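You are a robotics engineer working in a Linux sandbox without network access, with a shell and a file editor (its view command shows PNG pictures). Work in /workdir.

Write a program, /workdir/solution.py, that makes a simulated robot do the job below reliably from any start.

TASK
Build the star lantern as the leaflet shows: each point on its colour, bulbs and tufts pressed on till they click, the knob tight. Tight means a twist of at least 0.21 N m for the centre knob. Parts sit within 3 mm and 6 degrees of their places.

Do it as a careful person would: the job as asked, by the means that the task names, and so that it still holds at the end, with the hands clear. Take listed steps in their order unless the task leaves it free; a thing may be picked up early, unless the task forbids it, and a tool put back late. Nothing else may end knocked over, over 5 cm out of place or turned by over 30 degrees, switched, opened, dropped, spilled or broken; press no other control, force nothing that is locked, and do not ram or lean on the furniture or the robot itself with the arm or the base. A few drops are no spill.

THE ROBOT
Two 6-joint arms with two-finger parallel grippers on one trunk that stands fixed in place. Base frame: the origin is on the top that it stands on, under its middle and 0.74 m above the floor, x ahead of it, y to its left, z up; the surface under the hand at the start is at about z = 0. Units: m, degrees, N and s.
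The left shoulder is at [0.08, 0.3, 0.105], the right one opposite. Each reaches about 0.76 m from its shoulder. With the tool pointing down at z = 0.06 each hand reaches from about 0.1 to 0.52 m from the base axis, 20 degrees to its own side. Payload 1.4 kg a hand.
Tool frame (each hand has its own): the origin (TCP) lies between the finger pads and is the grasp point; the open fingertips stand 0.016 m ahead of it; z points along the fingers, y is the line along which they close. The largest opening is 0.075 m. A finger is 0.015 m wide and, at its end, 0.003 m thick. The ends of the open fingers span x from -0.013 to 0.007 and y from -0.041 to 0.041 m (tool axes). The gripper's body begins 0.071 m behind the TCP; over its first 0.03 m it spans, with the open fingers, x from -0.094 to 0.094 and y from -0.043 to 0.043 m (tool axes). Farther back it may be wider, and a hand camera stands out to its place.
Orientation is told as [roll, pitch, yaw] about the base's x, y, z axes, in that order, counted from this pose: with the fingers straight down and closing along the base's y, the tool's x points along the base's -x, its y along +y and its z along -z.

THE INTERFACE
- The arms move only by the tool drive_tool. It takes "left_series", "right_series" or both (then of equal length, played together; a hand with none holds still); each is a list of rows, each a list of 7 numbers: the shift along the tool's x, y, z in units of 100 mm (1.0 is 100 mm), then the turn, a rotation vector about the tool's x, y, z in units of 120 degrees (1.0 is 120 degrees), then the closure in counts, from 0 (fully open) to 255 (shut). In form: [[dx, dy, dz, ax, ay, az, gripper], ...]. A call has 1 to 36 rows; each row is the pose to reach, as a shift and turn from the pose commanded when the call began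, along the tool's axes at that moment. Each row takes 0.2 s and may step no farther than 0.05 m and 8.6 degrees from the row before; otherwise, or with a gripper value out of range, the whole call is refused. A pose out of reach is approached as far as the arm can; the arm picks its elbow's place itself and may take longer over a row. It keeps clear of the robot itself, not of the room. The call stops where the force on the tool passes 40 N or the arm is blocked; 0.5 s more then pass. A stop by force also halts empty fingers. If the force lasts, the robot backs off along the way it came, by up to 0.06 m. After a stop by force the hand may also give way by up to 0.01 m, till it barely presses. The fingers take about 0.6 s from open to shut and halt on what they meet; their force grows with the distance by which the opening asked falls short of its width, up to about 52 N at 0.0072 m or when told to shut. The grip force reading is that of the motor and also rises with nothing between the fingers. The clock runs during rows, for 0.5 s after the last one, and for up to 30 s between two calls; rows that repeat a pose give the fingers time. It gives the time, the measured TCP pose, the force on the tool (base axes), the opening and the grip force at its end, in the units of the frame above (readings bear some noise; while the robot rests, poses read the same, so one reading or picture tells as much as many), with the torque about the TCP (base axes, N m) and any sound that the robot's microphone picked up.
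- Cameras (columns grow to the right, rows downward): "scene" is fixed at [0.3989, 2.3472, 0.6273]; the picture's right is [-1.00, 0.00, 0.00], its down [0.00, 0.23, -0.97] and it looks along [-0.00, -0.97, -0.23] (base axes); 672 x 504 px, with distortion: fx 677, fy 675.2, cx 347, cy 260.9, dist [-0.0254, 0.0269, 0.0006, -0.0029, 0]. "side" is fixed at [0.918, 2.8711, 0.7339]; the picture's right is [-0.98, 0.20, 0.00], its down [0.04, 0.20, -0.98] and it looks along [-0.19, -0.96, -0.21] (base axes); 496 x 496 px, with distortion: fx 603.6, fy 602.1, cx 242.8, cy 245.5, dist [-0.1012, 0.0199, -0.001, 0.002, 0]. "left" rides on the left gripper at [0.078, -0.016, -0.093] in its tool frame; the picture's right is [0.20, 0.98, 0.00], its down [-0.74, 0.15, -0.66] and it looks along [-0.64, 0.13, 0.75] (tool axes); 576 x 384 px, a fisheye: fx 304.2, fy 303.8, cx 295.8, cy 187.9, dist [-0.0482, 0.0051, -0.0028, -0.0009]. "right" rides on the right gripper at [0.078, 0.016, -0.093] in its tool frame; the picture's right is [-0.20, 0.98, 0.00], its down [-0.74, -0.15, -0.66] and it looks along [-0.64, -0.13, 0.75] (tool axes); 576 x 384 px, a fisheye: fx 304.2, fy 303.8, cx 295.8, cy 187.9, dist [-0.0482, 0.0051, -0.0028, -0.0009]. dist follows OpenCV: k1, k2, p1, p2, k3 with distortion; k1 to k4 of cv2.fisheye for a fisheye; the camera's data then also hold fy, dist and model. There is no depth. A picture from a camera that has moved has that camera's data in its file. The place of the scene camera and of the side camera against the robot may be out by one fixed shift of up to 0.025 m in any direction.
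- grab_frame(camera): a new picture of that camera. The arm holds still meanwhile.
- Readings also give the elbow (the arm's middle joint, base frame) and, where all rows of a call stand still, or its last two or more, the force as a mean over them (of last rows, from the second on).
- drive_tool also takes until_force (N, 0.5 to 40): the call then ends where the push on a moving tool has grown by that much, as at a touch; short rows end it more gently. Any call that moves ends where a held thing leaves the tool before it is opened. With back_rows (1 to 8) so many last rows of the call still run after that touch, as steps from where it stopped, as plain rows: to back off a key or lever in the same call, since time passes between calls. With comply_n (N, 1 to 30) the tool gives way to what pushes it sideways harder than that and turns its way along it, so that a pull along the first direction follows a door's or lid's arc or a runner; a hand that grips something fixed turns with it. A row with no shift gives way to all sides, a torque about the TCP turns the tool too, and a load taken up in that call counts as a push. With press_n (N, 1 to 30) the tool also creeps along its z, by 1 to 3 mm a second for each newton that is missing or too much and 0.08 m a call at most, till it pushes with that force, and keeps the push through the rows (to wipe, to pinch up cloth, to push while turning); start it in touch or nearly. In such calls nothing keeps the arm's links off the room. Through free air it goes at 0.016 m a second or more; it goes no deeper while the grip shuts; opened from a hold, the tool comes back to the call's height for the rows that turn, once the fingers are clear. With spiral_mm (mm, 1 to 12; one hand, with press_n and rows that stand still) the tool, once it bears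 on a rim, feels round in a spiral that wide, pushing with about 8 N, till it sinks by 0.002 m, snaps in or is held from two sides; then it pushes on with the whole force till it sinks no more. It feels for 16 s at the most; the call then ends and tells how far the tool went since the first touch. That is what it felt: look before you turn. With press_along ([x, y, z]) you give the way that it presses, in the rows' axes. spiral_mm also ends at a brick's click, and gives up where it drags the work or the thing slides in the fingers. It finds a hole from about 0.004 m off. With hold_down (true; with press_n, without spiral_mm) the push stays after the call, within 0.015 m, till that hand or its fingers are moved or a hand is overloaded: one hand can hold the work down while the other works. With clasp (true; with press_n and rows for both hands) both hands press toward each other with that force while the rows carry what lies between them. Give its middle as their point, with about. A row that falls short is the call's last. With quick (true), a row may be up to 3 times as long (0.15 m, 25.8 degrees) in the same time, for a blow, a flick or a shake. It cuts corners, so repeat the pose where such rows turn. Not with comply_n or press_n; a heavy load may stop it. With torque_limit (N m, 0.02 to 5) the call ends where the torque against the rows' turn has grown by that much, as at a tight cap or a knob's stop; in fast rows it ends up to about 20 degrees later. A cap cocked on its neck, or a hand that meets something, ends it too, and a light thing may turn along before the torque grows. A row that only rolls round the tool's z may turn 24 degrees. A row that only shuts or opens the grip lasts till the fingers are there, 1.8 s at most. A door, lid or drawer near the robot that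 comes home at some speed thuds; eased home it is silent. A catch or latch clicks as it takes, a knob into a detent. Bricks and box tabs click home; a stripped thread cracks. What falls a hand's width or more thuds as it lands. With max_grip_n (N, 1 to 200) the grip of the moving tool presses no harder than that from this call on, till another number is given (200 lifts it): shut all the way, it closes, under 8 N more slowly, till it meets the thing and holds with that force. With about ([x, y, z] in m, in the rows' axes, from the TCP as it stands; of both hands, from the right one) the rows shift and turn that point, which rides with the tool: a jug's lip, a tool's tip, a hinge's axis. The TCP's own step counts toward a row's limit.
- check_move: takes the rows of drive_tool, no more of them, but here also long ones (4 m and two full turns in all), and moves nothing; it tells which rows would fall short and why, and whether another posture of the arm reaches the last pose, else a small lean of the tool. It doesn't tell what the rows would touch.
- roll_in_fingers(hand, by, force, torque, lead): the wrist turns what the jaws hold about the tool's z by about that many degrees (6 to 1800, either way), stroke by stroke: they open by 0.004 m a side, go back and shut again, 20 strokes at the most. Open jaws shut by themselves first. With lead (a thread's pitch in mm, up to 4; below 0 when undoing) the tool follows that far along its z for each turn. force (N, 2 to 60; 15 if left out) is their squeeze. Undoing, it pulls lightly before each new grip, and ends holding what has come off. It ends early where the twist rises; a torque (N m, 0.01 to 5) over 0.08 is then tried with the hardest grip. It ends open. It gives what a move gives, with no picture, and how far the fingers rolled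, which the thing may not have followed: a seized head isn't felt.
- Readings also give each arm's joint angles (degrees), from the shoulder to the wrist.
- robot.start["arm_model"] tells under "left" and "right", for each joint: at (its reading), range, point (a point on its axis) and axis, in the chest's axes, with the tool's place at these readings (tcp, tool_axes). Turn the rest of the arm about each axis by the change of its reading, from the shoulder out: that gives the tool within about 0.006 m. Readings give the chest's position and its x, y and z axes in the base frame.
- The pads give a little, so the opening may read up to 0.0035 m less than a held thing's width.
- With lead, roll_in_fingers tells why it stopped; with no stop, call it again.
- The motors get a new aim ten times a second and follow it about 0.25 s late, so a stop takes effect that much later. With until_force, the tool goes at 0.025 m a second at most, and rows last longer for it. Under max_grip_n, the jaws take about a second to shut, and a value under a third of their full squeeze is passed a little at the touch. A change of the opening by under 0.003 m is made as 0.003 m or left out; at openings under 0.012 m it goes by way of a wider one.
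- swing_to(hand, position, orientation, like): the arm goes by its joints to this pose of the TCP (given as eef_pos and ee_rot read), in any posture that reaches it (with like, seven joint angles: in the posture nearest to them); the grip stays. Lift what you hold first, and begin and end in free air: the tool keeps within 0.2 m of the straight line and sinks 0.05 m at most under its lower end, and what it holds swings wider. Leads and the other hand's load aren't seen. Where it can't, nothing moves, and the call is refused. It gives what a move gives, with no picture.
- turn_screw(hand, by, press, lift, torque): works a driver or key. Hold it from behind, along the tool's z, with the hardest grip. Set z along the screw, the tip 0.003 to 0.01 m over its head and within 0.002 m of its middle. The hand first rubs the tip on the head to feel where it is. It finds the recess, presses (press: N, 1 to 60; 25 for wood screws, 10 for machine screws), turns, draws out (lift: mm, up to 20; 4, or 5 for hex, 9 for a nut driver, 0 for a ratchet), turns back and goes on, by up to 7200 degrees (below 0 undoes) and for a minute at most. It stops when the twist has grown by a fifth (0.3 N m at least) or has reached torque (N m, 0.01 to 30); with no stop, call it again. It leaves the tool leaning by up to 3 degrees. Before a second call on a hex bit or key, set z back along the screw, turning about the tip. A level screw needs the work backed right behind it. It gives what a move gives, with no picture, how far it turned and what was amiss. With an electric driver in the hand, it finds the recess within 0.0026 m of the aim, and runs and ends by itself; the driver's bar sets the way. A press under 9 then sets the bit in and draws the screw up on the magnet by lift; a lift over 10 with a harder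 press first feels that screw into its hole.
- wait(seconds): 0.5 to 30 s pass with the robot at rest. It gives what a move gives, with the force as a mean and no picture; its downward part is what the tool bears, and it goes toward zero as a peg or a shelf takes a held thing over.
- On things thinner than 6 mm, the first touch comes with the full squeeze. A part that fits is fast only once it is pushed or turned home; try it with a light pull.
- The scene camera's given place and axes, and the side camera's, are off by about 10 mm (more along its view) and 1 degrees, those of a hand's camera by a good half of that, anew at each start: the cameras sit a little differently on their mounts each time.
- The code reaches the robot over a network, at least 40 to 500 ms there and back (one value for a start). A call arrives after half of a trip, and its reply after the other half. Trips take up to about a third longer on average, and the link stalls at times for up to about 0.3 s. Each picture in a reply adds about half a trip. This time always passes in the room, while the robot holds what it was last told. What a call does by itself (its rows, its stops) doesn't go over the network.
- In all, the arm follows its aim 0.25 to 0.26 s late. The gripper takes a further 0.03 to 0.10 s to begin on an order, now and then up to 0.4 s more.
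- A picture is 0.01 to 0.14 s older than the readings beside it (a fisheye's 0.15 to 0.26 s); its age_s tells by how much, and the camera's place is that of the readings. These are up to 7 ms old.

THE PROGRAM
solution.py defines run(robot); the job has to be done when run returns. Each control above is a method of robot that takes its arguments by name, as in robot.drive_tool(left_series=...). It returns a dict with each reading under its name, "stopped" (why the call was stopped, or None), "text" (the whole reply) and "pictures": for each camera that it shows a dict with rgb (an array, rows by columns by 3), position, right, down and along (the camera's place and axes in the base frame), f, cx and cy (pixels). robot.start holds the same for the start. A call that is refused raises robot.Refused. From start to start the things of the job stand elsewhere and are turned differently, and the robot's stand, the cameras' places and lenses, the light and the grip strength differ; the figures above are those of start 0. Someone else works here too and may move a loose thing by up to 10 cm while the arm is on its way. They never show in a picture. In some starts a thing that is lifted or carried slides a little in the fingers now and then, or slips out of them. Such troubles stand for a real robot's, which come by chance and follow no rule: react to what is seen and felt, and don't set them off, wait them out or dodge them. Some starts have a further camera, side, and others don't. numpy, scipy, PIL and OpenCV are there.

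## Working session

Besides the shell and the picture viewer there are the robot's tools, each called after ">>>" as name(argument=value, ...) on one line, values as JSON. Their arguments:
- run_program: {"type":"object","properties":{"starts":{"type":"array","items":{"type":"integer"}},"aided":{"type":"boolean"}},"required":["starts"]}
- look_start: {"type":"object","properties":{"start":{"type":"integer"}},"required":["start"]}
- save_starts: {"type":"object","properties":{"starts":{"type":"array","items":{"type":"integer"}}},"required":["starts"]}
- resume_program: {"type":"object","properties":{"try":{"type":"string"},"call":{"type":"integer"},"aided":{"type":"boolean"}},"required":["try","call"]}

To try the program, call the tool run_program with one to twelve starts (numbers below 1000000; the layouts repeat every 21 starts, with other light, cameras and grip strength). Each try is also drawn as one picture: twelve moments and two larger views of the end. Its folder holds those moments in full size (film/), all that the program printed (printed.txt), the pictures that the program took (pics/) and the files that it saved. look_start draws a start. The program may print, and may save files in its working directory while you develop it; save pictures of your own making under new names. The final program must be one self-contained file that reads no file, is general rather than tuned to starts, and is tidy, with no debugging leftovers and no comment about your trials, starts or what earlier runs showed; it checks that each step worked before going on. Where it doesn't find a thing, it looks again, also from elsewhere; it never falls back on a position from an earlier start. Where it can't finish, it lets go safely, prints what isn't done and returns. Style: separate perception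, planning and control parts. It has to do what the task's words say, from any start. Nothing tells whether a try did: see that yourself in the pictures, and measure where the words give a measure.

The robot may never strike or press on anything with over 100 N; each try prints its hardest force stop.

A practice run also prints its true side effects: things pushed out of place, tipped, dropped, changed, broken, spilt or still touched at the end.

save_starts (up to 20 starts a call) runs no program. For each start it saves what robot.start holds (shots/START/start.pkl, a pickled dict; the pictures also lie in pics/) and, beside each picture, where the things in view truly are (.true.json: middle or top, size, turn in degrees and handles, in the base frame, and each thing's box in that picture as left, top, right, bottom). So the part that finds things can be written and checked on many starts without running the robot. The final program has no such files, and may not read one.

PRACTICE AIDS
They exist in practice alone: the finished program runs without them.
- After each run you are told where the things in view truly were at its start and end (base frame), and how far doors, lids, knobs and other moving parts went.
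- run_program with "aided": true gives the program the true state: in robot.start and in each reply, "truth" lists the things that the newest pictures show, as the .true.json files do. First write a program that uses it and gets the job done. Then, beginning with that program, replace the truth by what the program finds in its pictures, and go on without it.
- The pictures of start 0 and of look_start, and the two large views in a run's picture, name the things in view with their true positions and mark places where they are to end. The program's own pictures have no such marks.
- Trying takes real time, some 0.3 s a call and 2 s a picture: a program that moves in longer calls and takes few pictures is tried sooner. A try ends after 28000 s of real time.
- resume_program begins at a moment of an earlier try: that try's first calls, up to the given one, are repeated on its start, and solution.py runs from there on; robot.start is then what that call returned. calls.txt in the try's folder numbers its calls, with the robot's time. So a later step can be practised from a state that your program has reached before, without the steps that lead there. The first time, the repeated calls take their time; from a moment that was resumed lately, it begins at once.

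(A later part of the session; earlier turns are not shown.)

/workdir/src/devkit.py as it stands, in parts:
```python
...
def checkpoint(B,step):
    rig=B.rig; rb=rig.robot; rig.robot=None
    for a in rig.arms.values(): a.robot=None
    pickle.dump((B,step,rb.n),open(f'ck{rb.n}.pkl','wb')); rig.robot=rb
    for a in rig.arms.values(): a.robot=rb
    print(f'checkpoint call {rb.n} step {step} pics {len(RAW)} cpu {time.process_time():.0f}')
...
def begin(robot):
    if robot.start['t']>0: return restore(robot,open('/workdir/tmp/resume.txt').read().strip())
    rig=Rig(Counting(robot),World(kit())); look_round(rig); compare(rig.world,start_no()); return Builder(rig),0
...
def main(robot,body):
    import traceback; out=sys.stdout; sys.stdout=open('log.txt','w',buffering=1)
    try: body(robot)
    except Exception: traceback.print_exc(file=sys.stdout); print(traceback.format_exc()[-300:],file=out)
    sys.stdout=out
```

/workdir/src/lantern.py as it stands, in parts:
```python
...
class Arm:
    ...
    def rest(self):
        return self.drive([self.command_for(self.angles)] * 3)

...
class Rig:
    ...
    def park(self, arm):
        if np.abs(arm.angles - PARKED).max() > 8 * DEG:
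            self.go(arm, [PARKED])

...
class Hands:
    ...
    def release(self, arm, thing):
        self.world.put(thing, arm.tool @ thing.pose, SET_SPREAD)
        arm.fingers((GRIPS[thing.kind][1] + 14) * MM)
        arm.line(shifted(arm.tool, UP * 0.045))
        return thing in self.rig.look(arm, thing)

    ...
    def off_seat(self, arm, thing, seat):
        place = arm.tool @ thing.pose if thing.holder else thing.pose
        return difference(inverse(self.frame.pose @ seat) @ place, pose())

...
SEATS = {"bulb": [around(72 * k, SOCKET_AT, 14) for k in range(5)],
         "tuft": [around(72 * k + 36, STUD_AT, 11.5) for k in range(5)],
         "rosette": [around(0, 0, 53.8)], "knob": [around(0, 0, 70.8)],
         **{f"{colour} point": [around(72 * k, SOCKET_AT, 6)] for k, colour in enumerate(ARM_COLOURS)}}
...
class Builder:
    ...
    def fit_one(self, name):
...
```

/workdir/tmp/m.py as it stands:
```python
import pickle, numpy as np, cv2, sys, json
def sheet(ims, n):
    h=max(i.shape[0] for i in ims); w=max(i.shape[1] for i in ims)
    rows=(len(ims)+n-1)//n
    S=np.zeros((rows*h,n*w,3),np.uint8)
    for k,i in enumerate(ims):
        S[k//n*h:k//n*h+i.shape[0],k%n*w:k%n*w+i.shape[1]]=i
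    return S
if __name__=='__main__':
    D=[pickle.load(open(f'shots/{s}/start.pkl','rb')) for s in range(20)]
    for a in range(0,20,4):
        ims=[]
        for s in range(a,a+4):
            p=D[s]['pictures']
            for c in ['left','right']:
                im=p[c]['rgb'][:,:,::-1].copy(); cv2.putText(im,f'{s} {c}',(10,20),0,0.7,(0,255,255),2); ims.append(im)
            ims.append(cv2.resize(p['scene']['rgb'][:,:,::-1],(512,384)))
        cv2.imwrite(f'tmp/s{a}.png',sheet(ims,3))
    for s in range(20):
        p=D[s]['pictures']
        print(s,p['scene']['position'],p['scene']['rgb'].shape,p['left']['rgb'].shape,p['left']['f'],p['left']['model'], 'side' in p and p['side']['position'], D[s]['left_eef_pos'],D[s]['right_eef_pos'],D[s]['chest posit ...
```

```bash
cd /workdir && cat parts/68_skills.py parts/70_task.py src/devkit.py; cat solution.py; cat build.py tmp/lg.sh tmp/resume.txt
```

```text
# =============================================================================
# Handling the parts
# =============================================================================

NUDGE = np.array([1, 1, 0, 0, 0, 0.5 * DEG / MM]) * MM
HELD_SPREAD = np.array([1.0 * MM, 0.3 * MM, 0.6 * MM, 0.4 * DEG, 1.0 * DEG, 1.5 * DEG])
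SET_SPREAD = np.array([2 * MM, 2 * MM, 0.5 * MM, 0.3 * DEG, 0.3 * DEG, 2 * DEG])


class Hands:
    """Picks parts up, sets them down and mounts them."""

    def __init__(self, rig):
        self.rig, self.world, self.frame = rig, rig.world, rig.frame

    def line_up(self, arm, point, goal, tolerance, things, with_yaw=False):
        """Looks and trims until a picture shows that a point of the tool will come down as in the pose goal()."""
        for slack in (1, 1, 1.5, 2, 3):
            self.rig.look(arm, *things)
            log("miss", arm.miss(point(), goal(), with_yaw) * 1000)
            if arm.miss(point(), goal(), with_yaw) < slack * tolerance:
                return
            arm.settle(point(), goal(), 0.7 * tolerance, with_yaw)
        raise Trouble("the hand does not line up")

    def pick(self, arm, thing, grip):
        fingertips, width, squeeze = GRIPS[thing.kind]

        def over(height):
            return shifted(thing.pose @ grip, UP * height)

        clear = thing.shape.height - fingertips * MM + 0.008
        arm.closure = closure_for(approach_opening(thing.kind))
        self.rig.go(arm, [arm.calibration.solve(over(clear + h))[0] for h in (0.03, 0.015)])
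        self.world.loosen(thing, 4 * NUDGE)
        if thing not in self.rig.look(arm, thing):
            raise Trouble(f"the {thing.name} is not where it was")
        arm.line(over(clear))
        self.rig.look(arm, thing)
        arm.line(over(0.005))
        self.line_up(arm, lambda: PAD, lambda: over(0), 0.0012, [thing])
        arm.dip(arm.aim(PAD, over(0))[1])
        self.rig.look(arm, thing)
        held = inverse(arm.tool) @ thing.pose
        log("grip off", difference(arm.tool, over(0)) * ([1000] * 3 + [1 / DEG] * 3))
        arm.fingers(0, max_grip_n=squeeze)
        log("opening", arm.opening, arm.reply[arm.hand + "_grip_force"])
        if not -0.005 < arm.opening - width * MM < 0.003:
            raise Trouble(f"the fingers did not close on the {thing.name}")
        held[1, 3] = 0
        self.world.put(thing, held, HELD_SPREAD * [1, 1, 1, 1, 1, 1 + 3 * (thing.kind == "point")], arm.hand)
        arm.line(shifted(arm.tool, UP * rise_of(thing.kind)))
        self.rig.look(arm, thing)
        log("held", difference(thing.pose, inverse(grip)) * ([1000] * 3 + [1 / DEG] * 3))

    def release(self, arm, thing):
        self.world.put(thing, arm.tool @ thing.pose, SET_SPREAD)
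        arm.fingers((GRIPS[thing.kind][1] + 14) * MM)
        arm.line(shifted(arm.tool, UP * 0.045))
        return thing in self.rig.look(arm, thing)

    def set_down(self, arm, thing, place):
        def over(height):
            return shifted(place @ inverse(thing.pose), UP * height)

        self.rig.go(arm, [arm.calibration.solve(over(rise_of(thing.kind)))[0]])
        arm.line(over(0.006))
        self.rig.look(arm, thing)
        arm.dip(arm.aim(thing.pose[:3, 3], over(-0.004))[1])
        log("set down", (arm.tool @ thing.pose)[2, 3] * 1000, lean_of(arm.tool @ thing.pose) / DEG)
        arm.rest()
        self.release(arm, thing)

    def offer(self, arm, thing, seat, stages):
        """Brings a held part down to just above its seat; stages holds (height, tolerance) from the top."""
        def over(height):
            return shifted(self.frame.pose @ seat @ inverse(thing.pose), UP * height)

        self.rig.go(arm, [arm.calibration.solve(over(stages[0][0] + h))[0] for h in (0.03, 0.015)])
        self.world.loosen(self.frame, NUDGE / 2)
        self.rig.look(arm, self.frame, thing)
        for height, tolerance in stages:
            arm.line(over(height + 0.005))
            self.line_up(arm, lambda: thing.pose[:3, 3], lambda: over(height - 0.001), tolerance, [self.frame, thing], not thing.shape.round)
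        arm.dip(arm.aim(thing.pose[:3, 3], over(height - 0.003))[1])
        return over(0)

    def off_seat(self, arm, thing, seat):
        place = arm.tool @ thing.pose if thing.holder else thing.pose
        return difference(inverse(self.frame.pose @ seat) @ place, pose())

    def mount(self, arm, thing, seat):
        stages = {"bulb": [(0.010, 0.0006)], "tuft": [(0.0105, 0.0006)], "point": [(0.050, 0.0015), (0.007, 0.001)],
                  "rosette": [(0.024, 0.0006)], "knob": [(0.007, 0.0006)]}[thing.kind]
        goal, tip = self.offer(arm, thing, seat, stages), thing.pose[:3, 3]
        show = [1000] * 3 + [1 / DEG] * 3
        log("offered", self.off_seat(arm, thing, seat) * show)
        arm.heard = ""
        arm.follow(np.linspace(arm.angles, arm.aim(tip, goal), 4)[1:])
        arm.push(tip, goal, 5)
        log("5 N", self.off_seat(arm, thing, seat) * show, sounds(arm.heard))
        if thing.kind in ("bulb", "tuft"):
            for force in (12, 18, 24, 30, 35):
                arm.push(tip, goal, force)
                if "snap" in arm.heard:
                    break
            log("pressed", force, self.off_seat(arm, thing, seat) * show, sounds(arm.heard))
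        arm.rest()
        self.world.loosen(self.frame, NUDGE)
        self.rig.look(arm, self.frame, thing)
        log("rest", self.off_seat(arm, thing, seat) * show)
        if thing.kind != "knob":
            seen = self.release(arm, thing)
            log("released", seen, self.off_seat(arm, thing, seat) * show, sounds(arm.heard))
            self.frame.mounted.append(thing)

    def stroke(self, arm, knob, angle, press):
        """Turns the held knob clockwise while pressing on it; returns how far it went."""
        start, tip = arm.tool, knob.pose[:3, 3]
        centre = (start @ knob.pose)[:3, 3]
        turns = -np.linspace(0, angle, int(angle / (5 * DEG)) + 2)[1:]
        arm.follow(arm.calibration.solve(pose(centre, turn(2, turns)) @ pose(-centre) @ start)[0], 3, arm.pressing(tip, press))
        return wrap(-yaw_of(arm.tool @ inverse(start)) - angle) + angle

    def regrip(self, arm, knob, heading, pitch):
        """Lets go of the knob, turns back round it and takes it again."""
        def at(angle, height=0.0):
            return pose(self.frame.pose[:3, 3] * [1, 1, 0] + UP * (knob.pose[2, 3] + height)) @ grip_pose("knob", angle, pitch)

        arm.rest()
        self.world.put(knob, pose(self.frame.pose[:3, 3] * [1, 1, 0] + UP * (arm.tool @ knob.pose)[2, 3]), NUDGE + [0, 0, 0.7 * MM, 0, 0, 0])
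        arm.fingers(approach_opening("knob"))
        if abs(np.pi - lean_of(arm.tool) - abs(pitch)) > 3 * DEG:
            arm.line(shifted(arm.tool, UP * 0.025))
            self.rig.go(arm, [arm.calibration.solve(at(heading, 0.025))[0]])
            arm.line(at(heading, 0.006))
        else:
            now = bearing(arm.tool[:3, 1]) - np.pi / 2
            angles = np.linspace(heading - (heading - now + 0.5) % (2 * np.pi) + 0.5, heading, 30)[1:]
            arm.follow(arm.calibration.solve(np.array([at(angle, 0.006) for angle in angles]))[0])
        self.world.loosen(self.frame, NUDGE)
        self.line_up(arm, lambda: PAD, lambda: at(heading), 0.001, [self.frame, knob])
        arm.dip(arm.aim(PAD, at(heading, 0.002))[1])
        log("knob", (inverse(self.frame.pose) @ knob.pose)[:3, 3] * 1000, "yaw", yaw_of(self.frame.pose) / DEG, self.frame.pose[:2, 3] * 1000, "dz", difference(arm.tool, at(heading))[:3] * 1000)
        held = inverse(arm.tool) @ knob.pose
        arm.fingers(0, max_grip_n=GRIPS["knob"][2])
        self.world.put(knob, held, HELD_SPREAD, arm.hand)


def sounds(text):
    return [line[7:] for line in text.splitlines() if line.startswith("heard: ")]


# =============================================================================
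# The job
# =============================================================================

def kit():
    things = [Thing("frame", frame_shape()), Thing("leaflet", leaflet_shape()), Thing("block", block_shape())]
    things += [Thing("point", point_shape(colour), colour) for colour in ARM_COLOURS]
    things += [Thing("rosette", rosette_shape()), Thing("knob", knob_shape())]
    return things + [Thing(kind, shape) for kind, shape in (("tuft", tuft_shape()), ("bulb", bulb_shape())) for _ in range(5)]


def around(angle, radius, height):
    """A place on the frame, facing outward."""
    return pose(rot=turn(2, angle * DEG)) @ pose(np.array([radius, 0, height]) * MM)


SEATS = {"bulb": [around(72 * k, SOCKET_AT, 14) for k in range(5)],
         "tuft": [around(72 * k + 36, STUD_AT, 11.5) for k in range(5)],
         "rosette": [around(0, 0, 53.8)], "knob": [around(0, 0, 70.8)],
         **{f"{colour} point": [around(72 * k, SOCKET_AT, 6)] for k, colour in enumerate(ARM_COLOURS)}}
ORDER = ["bulb"] * 5 + [f"{c} point" for c in ("yellow", "red", "white", "blue", "green")] + ["rosette", "knob"] + ["tuft"] * 5


class Builder:
    def __init__(self, rig):
        self.rig, self.world, self.frame, self.hands = rig, rig.world, rig.frame, Hands(rig)
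        self.free = {name: list(seats) for name, seats in SEATS.items()}

    def choose(self, name):
        """The loose part of this name that is the easiest to mount next, and its seat."""
        parts = [t for t in self.world.things if t.name == name and t not in self.frame.mounted and t.pose is not None]
        if len(parts) == 1:
            return parts[0], 0
        def costs(thing, place):
            return np.array([grip_costs(room, thing.kind, place).min(1) for room in self.rig.rooms_for(thing).values()])
        sources = np.array([costs(part, part.pose) for part in parts])
        targets = np.array([costs(parts[0], self.frame.pose @ seat) for seat in self.free[name]])
        table = (sources[:, None] + targets).min((2, 3)).clip(None, 50)
        order = min(itertools.permutations(range(len(targets)), len(parts)), key=lambda o: (table[range(len(o)), o] ** 2).sum())
        first = table[range(len(order)), order].argmin()
        return parts[first], order[first]

    def fit_one(self, name):
        thing, index = self.choose(name)
        for _ in range(4):
            transfer = plan_transfer(self.world, self.rig.rooms_for(thing), thing, self.frame.pose @ self.free[name][index])
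            if transfer is None:
                raise Trouble(f"the {name} is out of reach")
            arm = self.rig.arms[transfer.hand]
            log("==", name, arm.hand, "final", transfer.final, "cost", round(transfer.cost, 1), "pitch", round(180 - lean_of(transfer.grip) / DEG), transfer.target[:2, 3])
            self.rig.park(self.rig.other(arm))
            seat = inverse(self.frame.pose) @ transfer.target
            self.hands.pick(arm, thing, transfer.grip)
            if transfer.final:
                self.hands.mount(arm, thing, seat)
                self.free[name].pop(index)
                return
            self.hands.set_down(arm, thing, transfer.target)
import sys,os,pickle,time; sys.path[:0]=['/workdir/tmp','/workdir/src']
from lantern import *
import lay
np.set_printoptions(precision=2,suppress=True,linewidth=170)
KIND={'star frame':'frame','lantern bulb':'bulb','tinsel tuft':'tuft','centre knob':'knob','centre rosette':'rosette'}
def start_no(): return int(os.getcwd().split('start')[-1].split('_')[0])
def tpose(t):
    a=np.radians(t['yaw']); c=np.array(t['centre']); n=t['name']
    if n=='star frame': return flat_pose(c[0],c[1],a+np.pi/2)@pose([-.0065,0,0])
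    P=flat_pose(c[0],c[1],a,max(t['foot_top_z'][0],0))
    return P@pose([-.0191,0,0]) if 'point' in n else P
def true_things(s):
    out=[]
    for t in lay.things(s%21):
        n=t['name']
        if 'point' in n: c=n.split()[0]; th=Thing('point',point_shape(c),c)
        elif n in KIND: th=Thing(KIND[n],globals()[KIND[n]+'_shape']())
        else: continue
        th.true=tpose(t); out.append(th)
    return out
import lantern
VERB=[2]
def log_fit(rig,view,thing,fit):
    if VERB[0]>=2 or not fit.good: print(f'   fit #{view.no} {thing.name} good{int(fit.good)} m{fit.match:.2f} t{fit.tint:.2f} n{fit.count}',fit.twist*([1000]*3+[57.3]*3))
lantern.log_fit=log_fit
def true_world(s):
    T=true_things(s); W=World(T+[Thing('leaflet',leaflet_shape()),Thing('block',block_shape())])
    for t in T: W.put(t,t.true,np.array([1,1,.2,.002*1000,.002*1000,10*(not t.shape.round)])*MM)
    fr=[t for t in T if t.kind=='frame'][0]; W.put(W.things[-2],fr.true@pose([.19,0,0]),np.zeros(6))
    b=np.array([t.true[:3,3] for t in T if t.kind=='bulb']); d=b[0]-b[1]; W.put(W.things[-1],flat_pose(*b.mean(0)[:2],bearing(d)),np.zeros(6))
    return W
def calibrate(rig,a,n=6):
    W=rig.world; v=a.view(); rig.samples[a.hand]=v; print('mount',W.fit_mount(v).match)
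    for k in range(n):
        rig.go(a,telling_lookouts(W,rig.room(a),v,a.angles,rig.frame,rig.rng)); rig.look(a)
    print('errors',a.calibration.errors*([1000]*3+[57.3]*9+[1]*6+[57.3]*6+[1000]*3+[57.3]*3))
def state(a,tag=''):
    r=a.reply; h=a.hand; snd=[l for l in r['text'].split('\n') if 'sound' in l.lower() or 'click' in l.lower()]
    print(tag,'t',r['t'],'tcp',a.tool[:3,3]*1000,'lead',(a.command-a.motors)/DEG,'F',r.get(h+'_mean force',r[h+'_wrist_force']),'op',a.opening,r[h+'_grip_force'],r['stopped'] or '',snd or '')
_view=Arm.view; RAW=[]
def _v(self):
    d=self.robot.grab_frame(camera=self.hand)["pictures"][self.hand]; v=View(self.hand,Picture(d),self.motors,self.motors-self.links,self.opening)
    v.no=len(RAW); RAW.append((self.hand,d,v.motors,v.lag,v.opening)); return v
Arm.view=_v
def compare(W,s):
    T=true_things(s); fr=[t for t in W.things if t.kind=='frame'][0]; A=[t for t in T if t.kind=='frame'][0].true@inverse(fr.pose); out=[]
    for t in W.things:
        if t.kind in('frame','block'): continue
        if t.pose is None: out.append(t.name+' MISSING'); continue
        if t.kind=='leaflet': rel=inverse(fr.pose)@t.pose; out.append(f'leaflet {rel[:2,3]} {yaw_of(rel)/DEG:.0f}'); continue
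        e=min([np.linalg.norm((A@t.pose-u.true)[:2,3])*1000 for u in T if u.name==t.name]+[999]); out.append(f'{t.name[:6]} {e:.1f}')
    print(', '.join(out))

def log(*a,level=1):
    if level<=VERB[0]: print(' '*2*level+' '.join(f'{x:.2f}' if isinstance(x,float) and abs(x)>.1 else f'{x:.4f}' if isinstance(x,float) else str(x) for x in a))
lantern.log=log
class Counting:
    def __init__(s,robot,n=0): s._r=robot; s.n=n; s.start=robot.start; s.Refused=robot.Refused
    def __getattr__(s,k):
        f=getattr(s._r,k)
        def g(**kw): s.n+=1; return f(**kw)
        return g
def checkpoint(B,step):
    rig=B.rig; rb=rig.robot; rig.robot=None
    for a in rig.arms.values(): a.robot=None
    pickle.dump((B,step,rb.n),open(f'ck{rb.n}.pkl','wb')); rig.robot=rb
    for a in rig.arms.values(): a.robot=rb
    print(f'checkpoint call {rb.n} step {step} pics {len(RAW)} cpu {time.process_time():.0f}')
def restore(robot,path):
    B,step,n=pickle.load(open(path,'rb')); rb=Counting(robot,n); B.rig.robot=rb
    for a in B.rig.arms.values(): a.robot=rb
    return B,step
def begin(robot):
    if robot.start['t']>0: return restore(robot,open('/workdir/tmp/resume.txt').read().strip())
    rig=Rig(Counting(robot),World(kit())); look_round(rig); compare(rig.world,start_no()); return Builder(rig),0
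def dump():
    pickle.dump([(h,dict(d,rgb=cv2.imencode('.png',np.asarray(d['rgb']))[1]),m,l,o) for h,d,m,l,o in RAW],open('raw.pkl','wb'))
_lf=log_fit; FAILS=[]
def overlay(view,fit,text):
    im=cv2.resize(np.asarray(RAW[view.no][1]['rgb'])[:,:,::-1],None,fx=3,fy=3,interpolation=cv2.INTER_CUBIC)
    px=getattr(fit,'pixels',view.picture.project(apply(fit.pose,fit.shape.corners)))
    for u in px: cv2.circle(im,(int((u[0]*3+1)*16),int((u[1]*3+1)*16)),20,(255,0,255),-1,cv2.LINE_AA,4)
    c=(px.min(0)+px.max(0))/2*3; h=max(np.ptp(px,axis=0).max()*3*.7,110); M=np.array([[190/h,0,190-c[0]*190/h],[0,190/h,190-c[1]*190/h]])
    im=cv2.warpAffine(cv2.GaussianBlur(im,(0,0),max(h/500,.3)),M,(380,380)); cv2.putText(im,text,(3,14),0,.45,(0,255,255),1); return im
SHOW=[lambda thing,fit: not fit.good]
def log_fit(rig,view,thing,fit):
    _lf(rig,view,thing,fit)
    if not fit.good or fit.match<.75: pickle.dump((rig.world,RAW[view.no],rig.world.things.index(thing)),open(f'case_{view.no:03d}_{thing.name.replace(" ","")}.pkl','wb'))
    if SHOW[0](thing,fit): cv2.imwrite(f'fit_{view.no:03d}_{thing.name.replace(" ","")}.png',overlay(view,fit,f'{view.no} {thing.name} m{fit.match:.2f} t{fit.tint:.2f} n{fit.count}'))
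lantern.log_fit=log_fit
def main(robot,body):
    import traceback; out=sys.stdout; sys.stdout=open('log.txt','w',buffering=1)
    try: body(robot)
    except Exception: traceback.print_exc(file=sys.stdout); print(traceback.format_exc()[-300:],file=out)
    sys.stdout=out
import sys; sys.path[:0]=['/workdir/src']
from devkit import *
def body(robot):
    B,step=begin(robot); rig=B.rig; W=B.world; a=rig.arms['left']; k=[t for t in W.things if t.kind=='knob'][0]; fr=B.frame; H=B.hands
    total=H.stroke(a,k,50*DEG,6); tk=Thing('knob',k.shape); tk.pose=a.tool@k.pose
    pitch,heading,sweep=plan_stroke(rig.rooms_for(k)['left'],tk); print(pitch/DEG,heading/DEG,sweep/DEG)
    for stroke in range(18):
        H.regrip(a,k,heading,pitch); size=15*DEG if total>1350*DEG else sweep
        if total>1350*DEG: checkpoint(B,12)
        for n in range(round(sweep/size)):
            a.heard=''; d=H.stroke(a,k,size,8); total+=d; r=a.reply
            tz=r['left_wrist_torque'][2]+np.cross((a.tool[:3,3]-(a.tool@k.pose)[:3,3]),r['left_wrist_force'])[2]
            print(f' {total/DEG:.0f}:{d/DEG:.1f} tz{tz:.2f}',*sounds(a.heard),end='')
            if tz>.6 or d<size-4*DEG: checkpoint(B,12); W.loosen(fr,5*NUDGE); rig.look(a,fr); print(yaw_of(fr.pose)/DEG); return
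        print()
def run(robot): main(robot,body)
import glob,sys
src=''.join(open(f).read() for f in sorted(glob.glob('/workdir/parts/[0-9]*.py')))
open('/workdir/src/lantern.py','w').write(src)
if 'final' in sys.argv: open('/workdir/solution.py','w').write(src)
#!/bin/bash
grep -v "fit #.*good1\|trim" /workdir/runs/$1/log.txt | cut -c1-150 | awk '/^ *miss/{printf "%s ",$2; next}{print}'
/workdir/runs/018_start0/ck562.pkl
```

```bash
cd /workdir && python build.py && echo /workdir/runs/021_start0/ck689.pkl > tmp/resume.txt && cat > solution.py <<'EOF'
import sys; sys.path[:0]=['/workdir/src']
from devkit import *
def body(robot):
    B,step=begin(robot); rig=B.rig; W=B.world; a=rig.arms['left']; k=[t for t in W.things if t.kind=='knob'][0]; fr=B.frame; H=B.hands
    a.rest(); print('seen',H.release(a,k)); fr.mounted.append(k); print(H.off_seat(a,k,SEATS['knob'][0])*1000)
    checkpoint(B,12)
    for i in range(5):
        B.fit_one('tuft'); checkpoint(B,13+i)
    for a in rig.arms.values(): rig.park(a)
def run(robot): main(robot,body)
EOF
```

```text
(no output)
```

>>> resume_program(try="021_start0", call=689)

```text
start 0: the program ran to its end; ended at 1548 s after 194 calls; force stops 0; side effects: none; picture: runs/022_start0/film.png
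truly, at the start (base frame, m): star frame middle [0.471, 0.162, 0.039], turned -129.0 degrees; red star point middle [0.639, 0.358, 0.032], turned 45.0 degrees; yellow star point middle [0.35, -0.033, 0.032], turned -42.0 degrees; green star point middle [0.718, 0.282, 0.032], turned 49.0 degrees; blue star point middle [0.531, 0.47, 0.032], turned 47.0 degrees; white star point middle [0.303, -0.145, 0.032], turned -48.0 degrees; centre rosette middle [0.194, -0.241, 0.009], turned -152.0 degrees; lantern bulb middle [0.236, 0.254, 0.022], turned -132.0 degrees; lantern bulb middle [0.208, 0.222, 0.022], turned -132.0 degrees; lantern bulb middle [0.18, 0.191, 0.022], turned -132.0 degrees; lantern bulb middle [0.152, 0.16, 0.022], turned -132.0 degrees; lantern bulb middle [0.125, 0.128, 0.022], turned -132.0 degrees; tinsel tuft middle [0.264, 0.083, 0.014], turned -130.0 degrees; tinsel tuft middle [0.208, 0.046, 0.014], turned -111.0 degrees; tinsel tuft middle [0.239, -0.028, 0.014], turned -138.0 degrees; tinsel tuft middle [0.182, -0.13, 0.014], turned -134.0 degrees
truly, at the end (base frame, m): star frame middle [0.47, 0.162, 0.039], turned -129.0 degrees; red star point middle [0.531, 0.112, 0.038], turned -39.0 degrees; yellow star point middle [0.434, 0.086, 0.038], turned -111.0 degrees; green star point middle [0.381, 0.17, 0.038], turned 177.0 degrees; blue star point middle [0.443, 0.246, 0.038], turned 105.0 degrees; white star point middle [0.536, 0.212, 0.038], turned 33.0 degrees; centre rosette middle [0.465, 0.166, 0.062], turned -100.0 degrees; tinsel tuft middle [0.513, 0.292, 0.025], turned -89.0 degrees; tinsel tuft middle [0.352, 0.092, 0.025], turned -77.0 degrees; tinsel tuft middle [0.599, 0.159, 0.025], turned -126.0 degrees; tinsel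 tuft middle [0.473, 0.051, 0.013], turned 57.0 degrees; tinsel tuft middle [0.359, 0.25, 0.025], turned -84.0 degrees; centre knob middle [0.465, 0.166, 0.081], turned -142.0 degrees; bulb block middle [0.182, 0.19, 0.008], turned -132.0 degrees
```

```bash
cd /workdir && bash tmp/lg.sh 022_start0 | head -120
```

```text
seen True
[    1.07    -0.95    -1.72   -32.65   -13.94 -1546.85]
checkpoint call 693 step 12 pics 1 cpu 1
  == tuft left final True cost 0.70 pitch 15 [0.35 0.1 ]
3.56 0.52   grip off [-0.5  -0.06  0.1   0.32  0.04  0.63]
  opening 0.0259 30.40
  held [-0.42  0.08  0.09  0.3  -0.18  0.61]
3.27 0.55   offered [ 0.02 -0.81  8.94  0.29  0.19 -0.05]
  5 N [ 1.06 -1.57  0.35  1.07  0.35  0.01] []
  pressed 12 [ 1.11 -1.2  -0.8   1.19  0.34 -0.02] ['snap']
  rest [ 0.97 -1.28 -0.75  1.18  0.29 -0.39]
  released True [ 0.83 -0.55 -0.79  1.18  0.27 -0.42] ['snap']
checkpoint call 728 step 13 pics 12 cpu 5
  == tuft left final True cost 0.70 pitch 15 [0.36 0.26]
3.94 0.67   grip off [-0.36  0.41  0.41 -0.04 -0.3  -0.18]
  opening 0.0254 30.20
  held [-0.64 -0.01  0.46  0.23  0.25 -0.32]
2.88 0.21   offered [ 0.19 -1.06  6.36  0.76  0.07  0.09]
  5 N [ 0.55 -1.79 -0.03  1.44  0.24  0.06] []
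  pressed 12 [ 0.52 -1.34 -1.13  1.56  0.19  0.05] ['snap']
  rest [ 0.33 -1.85 -1.03  1.54  0.21  0.07]
  released True [ 0.16 -0.76 -1.07  1.53  0.21  0.18] ['snap']
checkpoint call 756 step 14 pics 23 cpu 9
  == tuft left final True cost 0.80 pitch 15 [0.51 0.3 ]
3.29 0.48   grip off [ 0.09  0.58 -0.62  0.3   0.29  0.12]
  opening 0.0259 30.20
  held [-0.92  0.05 -0.58  0.05 -0.27  0.16]
1.82 0.45   offered [ 0.47 -0.45  8.92  0.24  0.23 -0.19]
  5 N [ 1.37 -1.11  0.35  0.59  0.64 -0.19] []
  pressed 12 [ 1.17 -0.78 -0.66  0.72  0.77 -0.2 ] ['snap']
  rest [ 1.21 -0.84 -0.59  0.69  0.74 -0.1 ]
  released True [ 0.91 -0.34 -0.62  0.69  0.73 -0.39] ['snap']
checkpoint call 797 step 15 pics 34 cpu 14
  == tuft left final True cost 1.20 pitch 25 [0.5  0.04]
2.67 0.76   grip off [-0.08 -0.19 -2.55  0.23 -0.01 -0.05]
  opening 0.0260 30.90
  held [-1.6  -0.01 -2.49  0.03 -0.24 -0.11]
   fit #41 frame good0 m0.52 t0.80 n50 [ 0.78  0.24  0.03 -0.04  0.14 -0.05]
2.90    fit #42 frame good0 m0.45 t0.80 n53 [ 0.75  0.24  0.07 -0.04  0.12 -0.04]
0.36   offered [-0.3  -0.05 10.07  0.28 -0.13 -0.07]
  5 N [-0.27  0.06 10.45  0.16 -0.17 -0.07] []
  STOP stopped in row 3 (left hand): the arm was blocked; the commanded pose is now the measured one
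  STOP stopped in row 7 (left hand): the arm was blocked; the commanded pose is now the measured one
  pressed 35 [-0.32 11.34 -8.7   3.86 -0.49 -0.2 ] []
   fit #43 frame good0 m0.00 t0.70 n0 [0. 0. 0. 0. 0. 0.]
   fit #43 tuft good0 m0.55 t0.86 n31 [ 0.15 -0.42  2.56  1.09 -0.32 -1.6 ]
  rest [-0.25 11.06 -8.16  3.84 -0.5  -0.21]
   fit #44 tuft good0 m0.48 t0.62 n50 [ 3.11 -3.26  6.63 -0.14  0.21 -1.72]
  released False [-0.25 11.06 -8.16  3.84 -0.5  -0.21] []
checkpoint call 841 step 16 pics 45 cpu 17
  == tuft left final True cost 3.60 pitch 30 [0.6  0.17]
3.04 0.49   grip off [ 0.32 -0.39  0.14  0.49  0.05  0.18]
  opening 0.0254 30.20
  held [-0.38 -0.   -0.22  0.27 -0.44  0.01]
   fit #51 tuft good0 m0.95 t0.55 n39 [ 0.01  0.36 -0.76 -0.36 -0.24 -0.47]
   fit #52 frame good0 m0.90 t0.70 n20 [ 0.18 -0.09 -0.53 -0.01  0.14 -0.05]
2.22 0.52   offered [-0.29 -0.33 10.8   0.19  0.4   0.03]
  5 N [ 1.59 -0.98  0.12  0.32  0.72  0.02] ['snap']
  pressed 12 [ 1.38 -0.37 -0.33  0.47  0.71 -0.02] ['snap']
   fit #54 frame good0 m0.82 t0.70 n11 [-0.05 -0.18 -0.42 -0.03  0.34 -0.13]
  rest [ 1.77 -0.97  0.17  0.38  0.62 -0.14]
  released True [ 1.01 -2.29 -0.06  0.39  0.59 -0.64] ['snap']
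checkpoint call 882 step 17 pics 56 cpu 26
```

View /workdir/runs/022_start0/film.png

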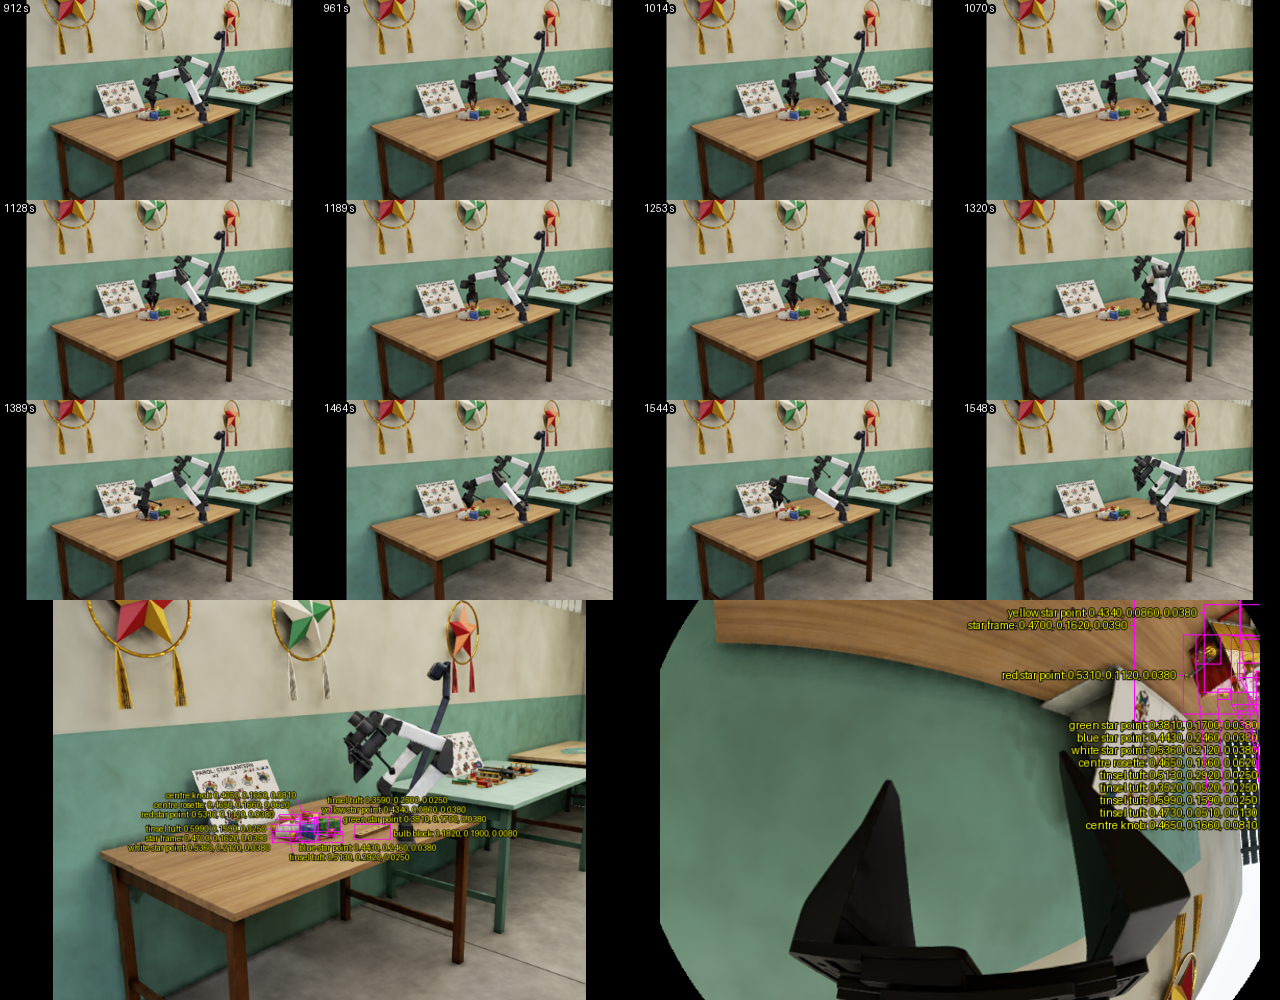

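```bash
cd /workdir && ls runs/022_start0 | head -50 && cat tmp/fits.py tmp/sh.py && grep -n "fit #4[0-4]" runs/022_start0/log.txt && python tmp/fits.py '022_start0/fit_*'
```

```text
calls.txt
case_007_tuft.pkl
case_019_tuft.pkl
case_020_frame.pkl
case_021_frame.pkl
case_024_frame.pkl
case_025_frame.pkl
case_027_frame.pkl
case_031_tuft.pkl
case_040_frame.pkl
case_041_frame.pkl
case_042_frame.pkl
case_042_tuft.pkl
case_043_frame.pkl
case_043_tuft.pkl
case_044_tuft.pkl
case_051_tuft.pkl
case_052_frame.pkl
case_054_frame.pkl
case_054_tuft.pkl
ck693.pkl
ck728.pkl
ck756.pkl
ck797.pkl
ck841.pkl
ck882.pkl
film
film.png
fit_041_frame.png
fit_042_frame.png
fit_043_frame.png
fit_043_tuft.png
fit_044_tuft.png
fit_051_tuft.png
fit_052_frame.png
fit_054_frame.png
log.txt
pics
printed.txt
solution.py
import sys,glob,cv2,os; sys.path[:0]=['/workdir/tmp']
from m import sheet
if os.path.exists('/workdir/tmp/a.png'): os.remove('/workdir/tmp/a.png')
fs=sorted(f for p in sys.argv[1:] for f in glob.glob('/workdir/runs/'+p+'.png')); print(len(fs)); fs=fs[::(len(fs)-1)//12+1]
cv2.imwrite('/workdir/tmp/a.png',sheet([cv2.imread(f) for f in fs],min(4,len(fs))))
import pickle,sys,cv2,numpy as np
sys.path.insert(0,'/workdir/tmp')
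from m import sheet
def load(run): return pickle.load(open(f'/workdir/runs/{run}/data.pkl','rb'))
if __name__=='__main__':
    P=load(sys.argv[1])['pics']; idx=eval(sys.argv[2]); n=int(sys.argv[3]); sc=float(sys.argv[4]) if len(sys.argv)>4 else 1
    ims=[]
    for i in idx:
        if i>=len(P): break
        im=cv2.resize(P[i]['pic']['rgb'][::-1,::-1,::-1].copy(),None,fx=sc,fy=sc,interpolation=cv2.INTER_CUBIC)
        cv2.putText(im,f"{i} {P[i]['hand']} {P[i]['tag']}",(5,18),0,.55,(0,255,255),2); ims.append(im)
    cv2.imwrite('/workdir/tmp/a.png',sheet(ims,n)); print(len(P))
185:   fit #40 frame good1 m0.72 t0.80 n72 [-1.33 -0.45 -0.56  0.05 -0.37  0.15]
186:   fit #40 tuft good1 m0.78 t0.68 n49 [-0.1  -0.    0.57  0.11  0.64  0.46]
187:   fit #41 frame good0 m0.52 t0.80 n50 [ 0.78  0.24  0.03 -0.04  0.14 -0.05]
188:   fit #41 tuft good1 m0.81 t0.78 n48 [-0.   -0.63  2.27 -0.32  0.38  1.17]
195:   fit #42 frame good0 m0.45 t0.80 n53 [ 0.75  0.24  0.07 -0.04  0.12 -0.04]
196:   fit #42 tuft good1 m0.72 t0.78 n47 [ 0.02 -0.84  2.99  0.35  0.32  1.33]
203:   fit #43 frame good0 m0.00 t0.70 n0 [0. 0. 0. 0. 0. 0.]
204:   fit #43 tuft good0 m0.55 t0.86 n31 [ 0.15 -0.42  2.56  1.09 -0.32 -1.6 ]
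206:   fit #44 tuft good0 m0.48 t0.62 n50 [ 3.11 -3.26  6.63 -0.14  0.21 -1.72]
8
```

View /workdir/tmp/a.png

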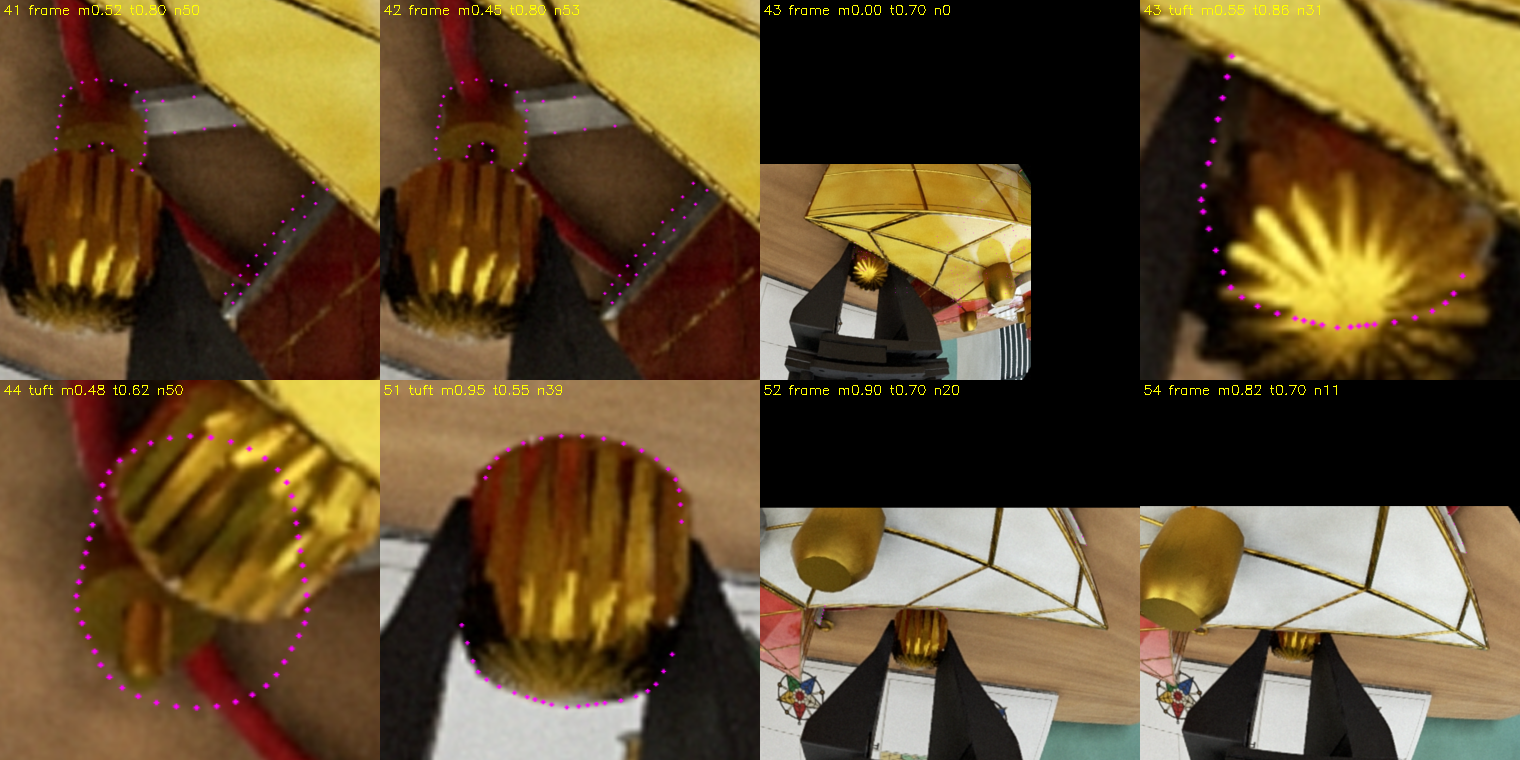

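```bash
cd /workdir && sed -n '160,208p' runs/022_start0/log.txt | cut -c1-130; grep "tuft good" runs/022_start0/log.txt | cut -c1-90 | head -34
```

```text
   fit #32 tuft good1 m0.79 t0.80 n42 [-0.04  0.1  -0.64  0.03 -0.35 -0.02]
  rest [ 1.21 -0.84 -0.59  0.69  0.74 -0.1 ]
   fit #33 red point good1 m0.91 t0.95 n130 [ 0.96  0.14  1.48  0.13  0.46 -0.22]
   fit #33 tuft good1 m0.78 t0.88 n51 [ 0.47 -0.15 -1.07 -1.05  0.43  0.84]
  released True [ 0.91 -0.34 -0.62  0.69  0.73 -0.39] ['snap']
checkpoint call 797 step 15 pics 34 cpu 14
  == tuft left final True cost 1.20 pitch 25 [0.5  0.04]
   fit #34 tuft good1 m0.78 t0.93 n51 [ 1.41  1.69 -1.09 -0.32 -0.51 -1.12]
   fit #35 tuft good1 m0.82 t0.97 n50 [-1.11  0.54 -0.99 -0.02  1.04  1.91]
   fit #36 tuft good1 m0.88 t0.93 n50 [-0.64  0.63 -1.72  0.25  1.02  1.05]
  miss 2.67
    trim [-0.57 -0.33  0.  ] [ 0.01  0.2  -0.08 -1.12 -0.48 -0.08]
    trim [0.64 0.17 0.  ] [ 0.01 -0.    0.01  0.31  0.25  0.01]
    trim [0.32 0.   0.  ] [ 0.02 -0.   -0.01  0.12  0.09  0.  ]
    trim [0.2 0.  0. ] [ 0.    0.    0.01 -0.    0.    0.  ]
    trim [0.19 0.   0.  ] [0. 0. 0. 0. 0. 0.]
    trim [0.19 0.   0.  ] [-0.    0.    0.01 -0.    0.   -0.  ]
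    trim [0.19 0.   0.  ] [ 0.    0.    0.05 -0.03  0.    0.  ]
   fit #37 tuft good1 m0.88 t0.93 n50 [-0.23  0.52 -2.43  0.76  0.11  0.23]
  miss 0.76
   fit #38 tuft good1 m0.85 t0.89 n55 [-0.29  0.55 -2.13  0.62  0.17 -0.44]
  grip off [-0.08 -0.19 -2.55  0.23 -0.01 -0.05]
  opening 0.0260 30.90
   fit #39 tuft good1 m0.86 t0.83 n50 [-0.17  0.6   0.49 -0.31  0.5   0.2 ]
  held [-1.6  -0.01 -2.49  0.03 -0.24 -0.11]
   fit #40 frame good1 m0.72 t0.80 n72 [-1.33 -0.45 -0.56  0.05 -0.37  0.15]
   fit #40 tuft good1 m0.78 t0.68 n49 [-0.1  -0.    0.57  0.11  0.64  0.46]
   fit #41 frame good0 m0.52 t0.80 n50 [ 0.78  0.24  0.03 -0.04  0.14 -0.05]
   fit #41 tuft good1 m0.81 t0.78 n48 [-0.   -0.63  2.27 -0.32  0.38  1.17]
  miss 2.90
    trim [-0.52 -0.54  0.  ] [ 0.03 -0.01 -0.01 -0.63 -0.25  0.01]
    trim [ 0.12 -0.21  0.  ] [ 0.    0.    0.08 -0.06 -0.09  0.  ]
    trim [ 0.11 -0.11  0.  ] [-0.   -0.06  0.18 -0.11 -0.   -0.  ]
    trim [ 0.07 -0.12  0.  ] [ 0.    0.04 -0.11  0.15  0.01 -0.  ]
    trim [ 0.   -0.13  0.  ] [ 0.01 -0.03  0.14 -0.15 -0.04 -0.01]
   fit #42 frame good0 m0.45 t0.80 n53 [ 0.75  0.24  0.07 -0.04  0.12 -0.04]
   fit #42 tuft good1 m0.72 t0.78 n47 [ 0.02 -0.84  2.99  0.35  0.32  1.33]
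  miss 0.36
  offered [-0.3  -0.05 10.07  0.28 -0.13 -0.07]
  5 N [-0.27  0.06 10.45  0.16 -0.17 -0.07] []
  STOP stopped in row 3 (left hand): the arm was blocked; the commanded pose is now the measured one
  STOP stopped in row 7 (left hand): the arm was blocked; the commanded pose is now the measured one
  pressed 35 [-0.32 11.34 -8.7   3.86 -0.49 -0.2 ] []
   fit #43 frame good0 m0.00 t0.70 n0 [0. 0. 0. 0. 0. 0.]
   fit #43 tuft good0 m0.55 t0.86 n31 [ 0.15 -0.42  2.56  1.09 -0.32 -1.6 ]
  rest [-0.25 11.06 -8.16  3.84 -0.5  -0.21]
   fit #44 tuft good0 m0.48 t0.62 n50 [ 3.11 -3.26  6.63 -0.14  0.21 -1.72]
  released False [-0.25 11.06 -8.16  3.84 -0.5  -0.21] []
checkpoint call 841 step 16 pics 45 cpu 17
   fit #1 tuft good1 m0.86 t0.93 n51 [-0.64  1.06 -1.    0.01 -0.14 -0.24]
   fit #2 tuft good1 m0.86 t0.94 n51 [-0.06  0.    2.3   0.81 -1.32 -1.37]
   fit #3 tuft good1 m0.84 t0.93 n50 [ 0.06  0.38 -1.42  0.11 -0.59 -0.28]
   fit #4 tuft good1 m0.84 t0.96 n50 [ 0.16  0.5  -1.56  0.68 -0.65 -0.25]
   fit #5 tuft good1 m0.90 t0.97 n50 [-0.05  0.33 -1.44  0.47 -0.84 -0.47]
   fit #6 tuft good1 m0.77 t0.87 n47 [ 0.19  0.34 -0.48  1.41 -0.72 -0.42]
   fit #7 tuft good1 m0.71 t0.87 n42 [ 0.13  0.26 -0.67  0.93  0.16  0.67]
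   fit #8 tuft good1 m0.77 t0.87 n44 [ 0.19  0.09 -0.27  0.12  0.18  0.25]
   fit #9 tuft good1 m0.75 t0.82 n44 [ 0.16  0.03 -0.17  0.27  0.13  0.38]
   fit #10 tuft good1 m0.79 t0.84 n43 [ 0.18  0.12 -0.91  0.52 -0.23  0.99]
   fit #11 tuft good1 m0.82 t0.92 n51 [ 0.3  -0.16 -1.3  -0.55  0.81  1.34]
   fit #12 tuft good1 m0.86 t0.97 n51 [-0.42  0.43  0.84  0.58 -0.13 -0.58]
   fit #13 tuft good1 m0.76 t0.97 n51 [-0.29  0.49 -0.32  0.22  0.2  -0.15]
   fit #14 tuft good1 m0.84 t0.94 n50 [ 0.03  0.61 -1.58  1.24  0.48 -0.19]
   fit #15 tuft good1 m0.84 t0.92 n50 [ 0.09  0.59 -2.04  0.93  0.32 -0.41]
   fit #16 tuft good1 m0.86 t0.91 n50 [ 0.03  0.26 -0.28  0.44  0.02 -0.28]
   fit #17 tuft good1 m0.75 t0.77 n36 [-0.12  0.35  0.1   1.45  0.06 -0.46]
   fit #18 tuft good1 m0.89 t0.71 n37 [-0.17 -0.02  1.02  0.19 -0.05  0.1 ]
   fit #19 tuft good1 m0.74 t0.75 n38 [-0.21 -0.27  1.43  0.41  0.11  0.33]
   fit #20 tuft good1 m0.89 t0.76 n38 [-0.16 -0.22  1.12  0.36  0.11  0.38]
   fit #21 tuft good1 m0.84 t0.63 n38 [-0.1  -0.01  0.58  0.33 -0.07  0.08]
   fit #22 tuft good1 m0.82 t0.86 n51 [ 0.18 -0.69 -0.58 -0.31 -0.04 -0.46]
   fit #23 tuft good1 m0.84 t0.93 n51 [-0.13  0.74 -0.52 -0.4  -0.35 -0.26]
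   fit #24 tuft good1 m0.84 t0.94 n51 [-0.05  0.56 -1.47 -0.01 -0.03 -0.03]
   fit #25 tuft good1 m0.86 t0.87 n50 [-0.17  0.87 -2.    1.75 -0.09 -0.19]
   fit #26 tuft good1 m0.82 t0.87 n50 [ 0.02  0.3  -0.19  0.81 -0.08 -0.12]
   fit #27 tuft good1 m0.78 t0.95 n50 [-0.02  0.35  0.    0.98 -0.14 -0.06]
   fit #28 tuft good1 m0.83 t0.81 n42 [ 0.08  0.37 -0.03  1.54 -0.23  0.11]
   fit #29 tuft good1 m0.85 t0.86 n46 [ 0.16 -0.02  0.85  1.21 -0.42 -0.55]
   fit #30 tuft good1 m0.86 t0.84 n43 [ 0.12  0.09 -0.38  0.27 -0.11  0.3 ]
   fit #31 tuft good1 m0.71 t0.83 n42 [ 0.    0.05 -0.77  0.15 -0.22  0.21]
   fit #32 tuft good1 m0.79 t0.80 n42 [-0.04  0.1  -0.64  0.03 -0.35 -0.02]
   fit #33 tuft good1 m0.78 t0.88 n51 [ 0.47 -0.15 -1.07 -1.05  0.43  0.84]
   fit #34 tuft good1 m0.78 t0.93 n51 [ 1.41  1.69 -1.09 -0.32 -0.51 -1.12]
```

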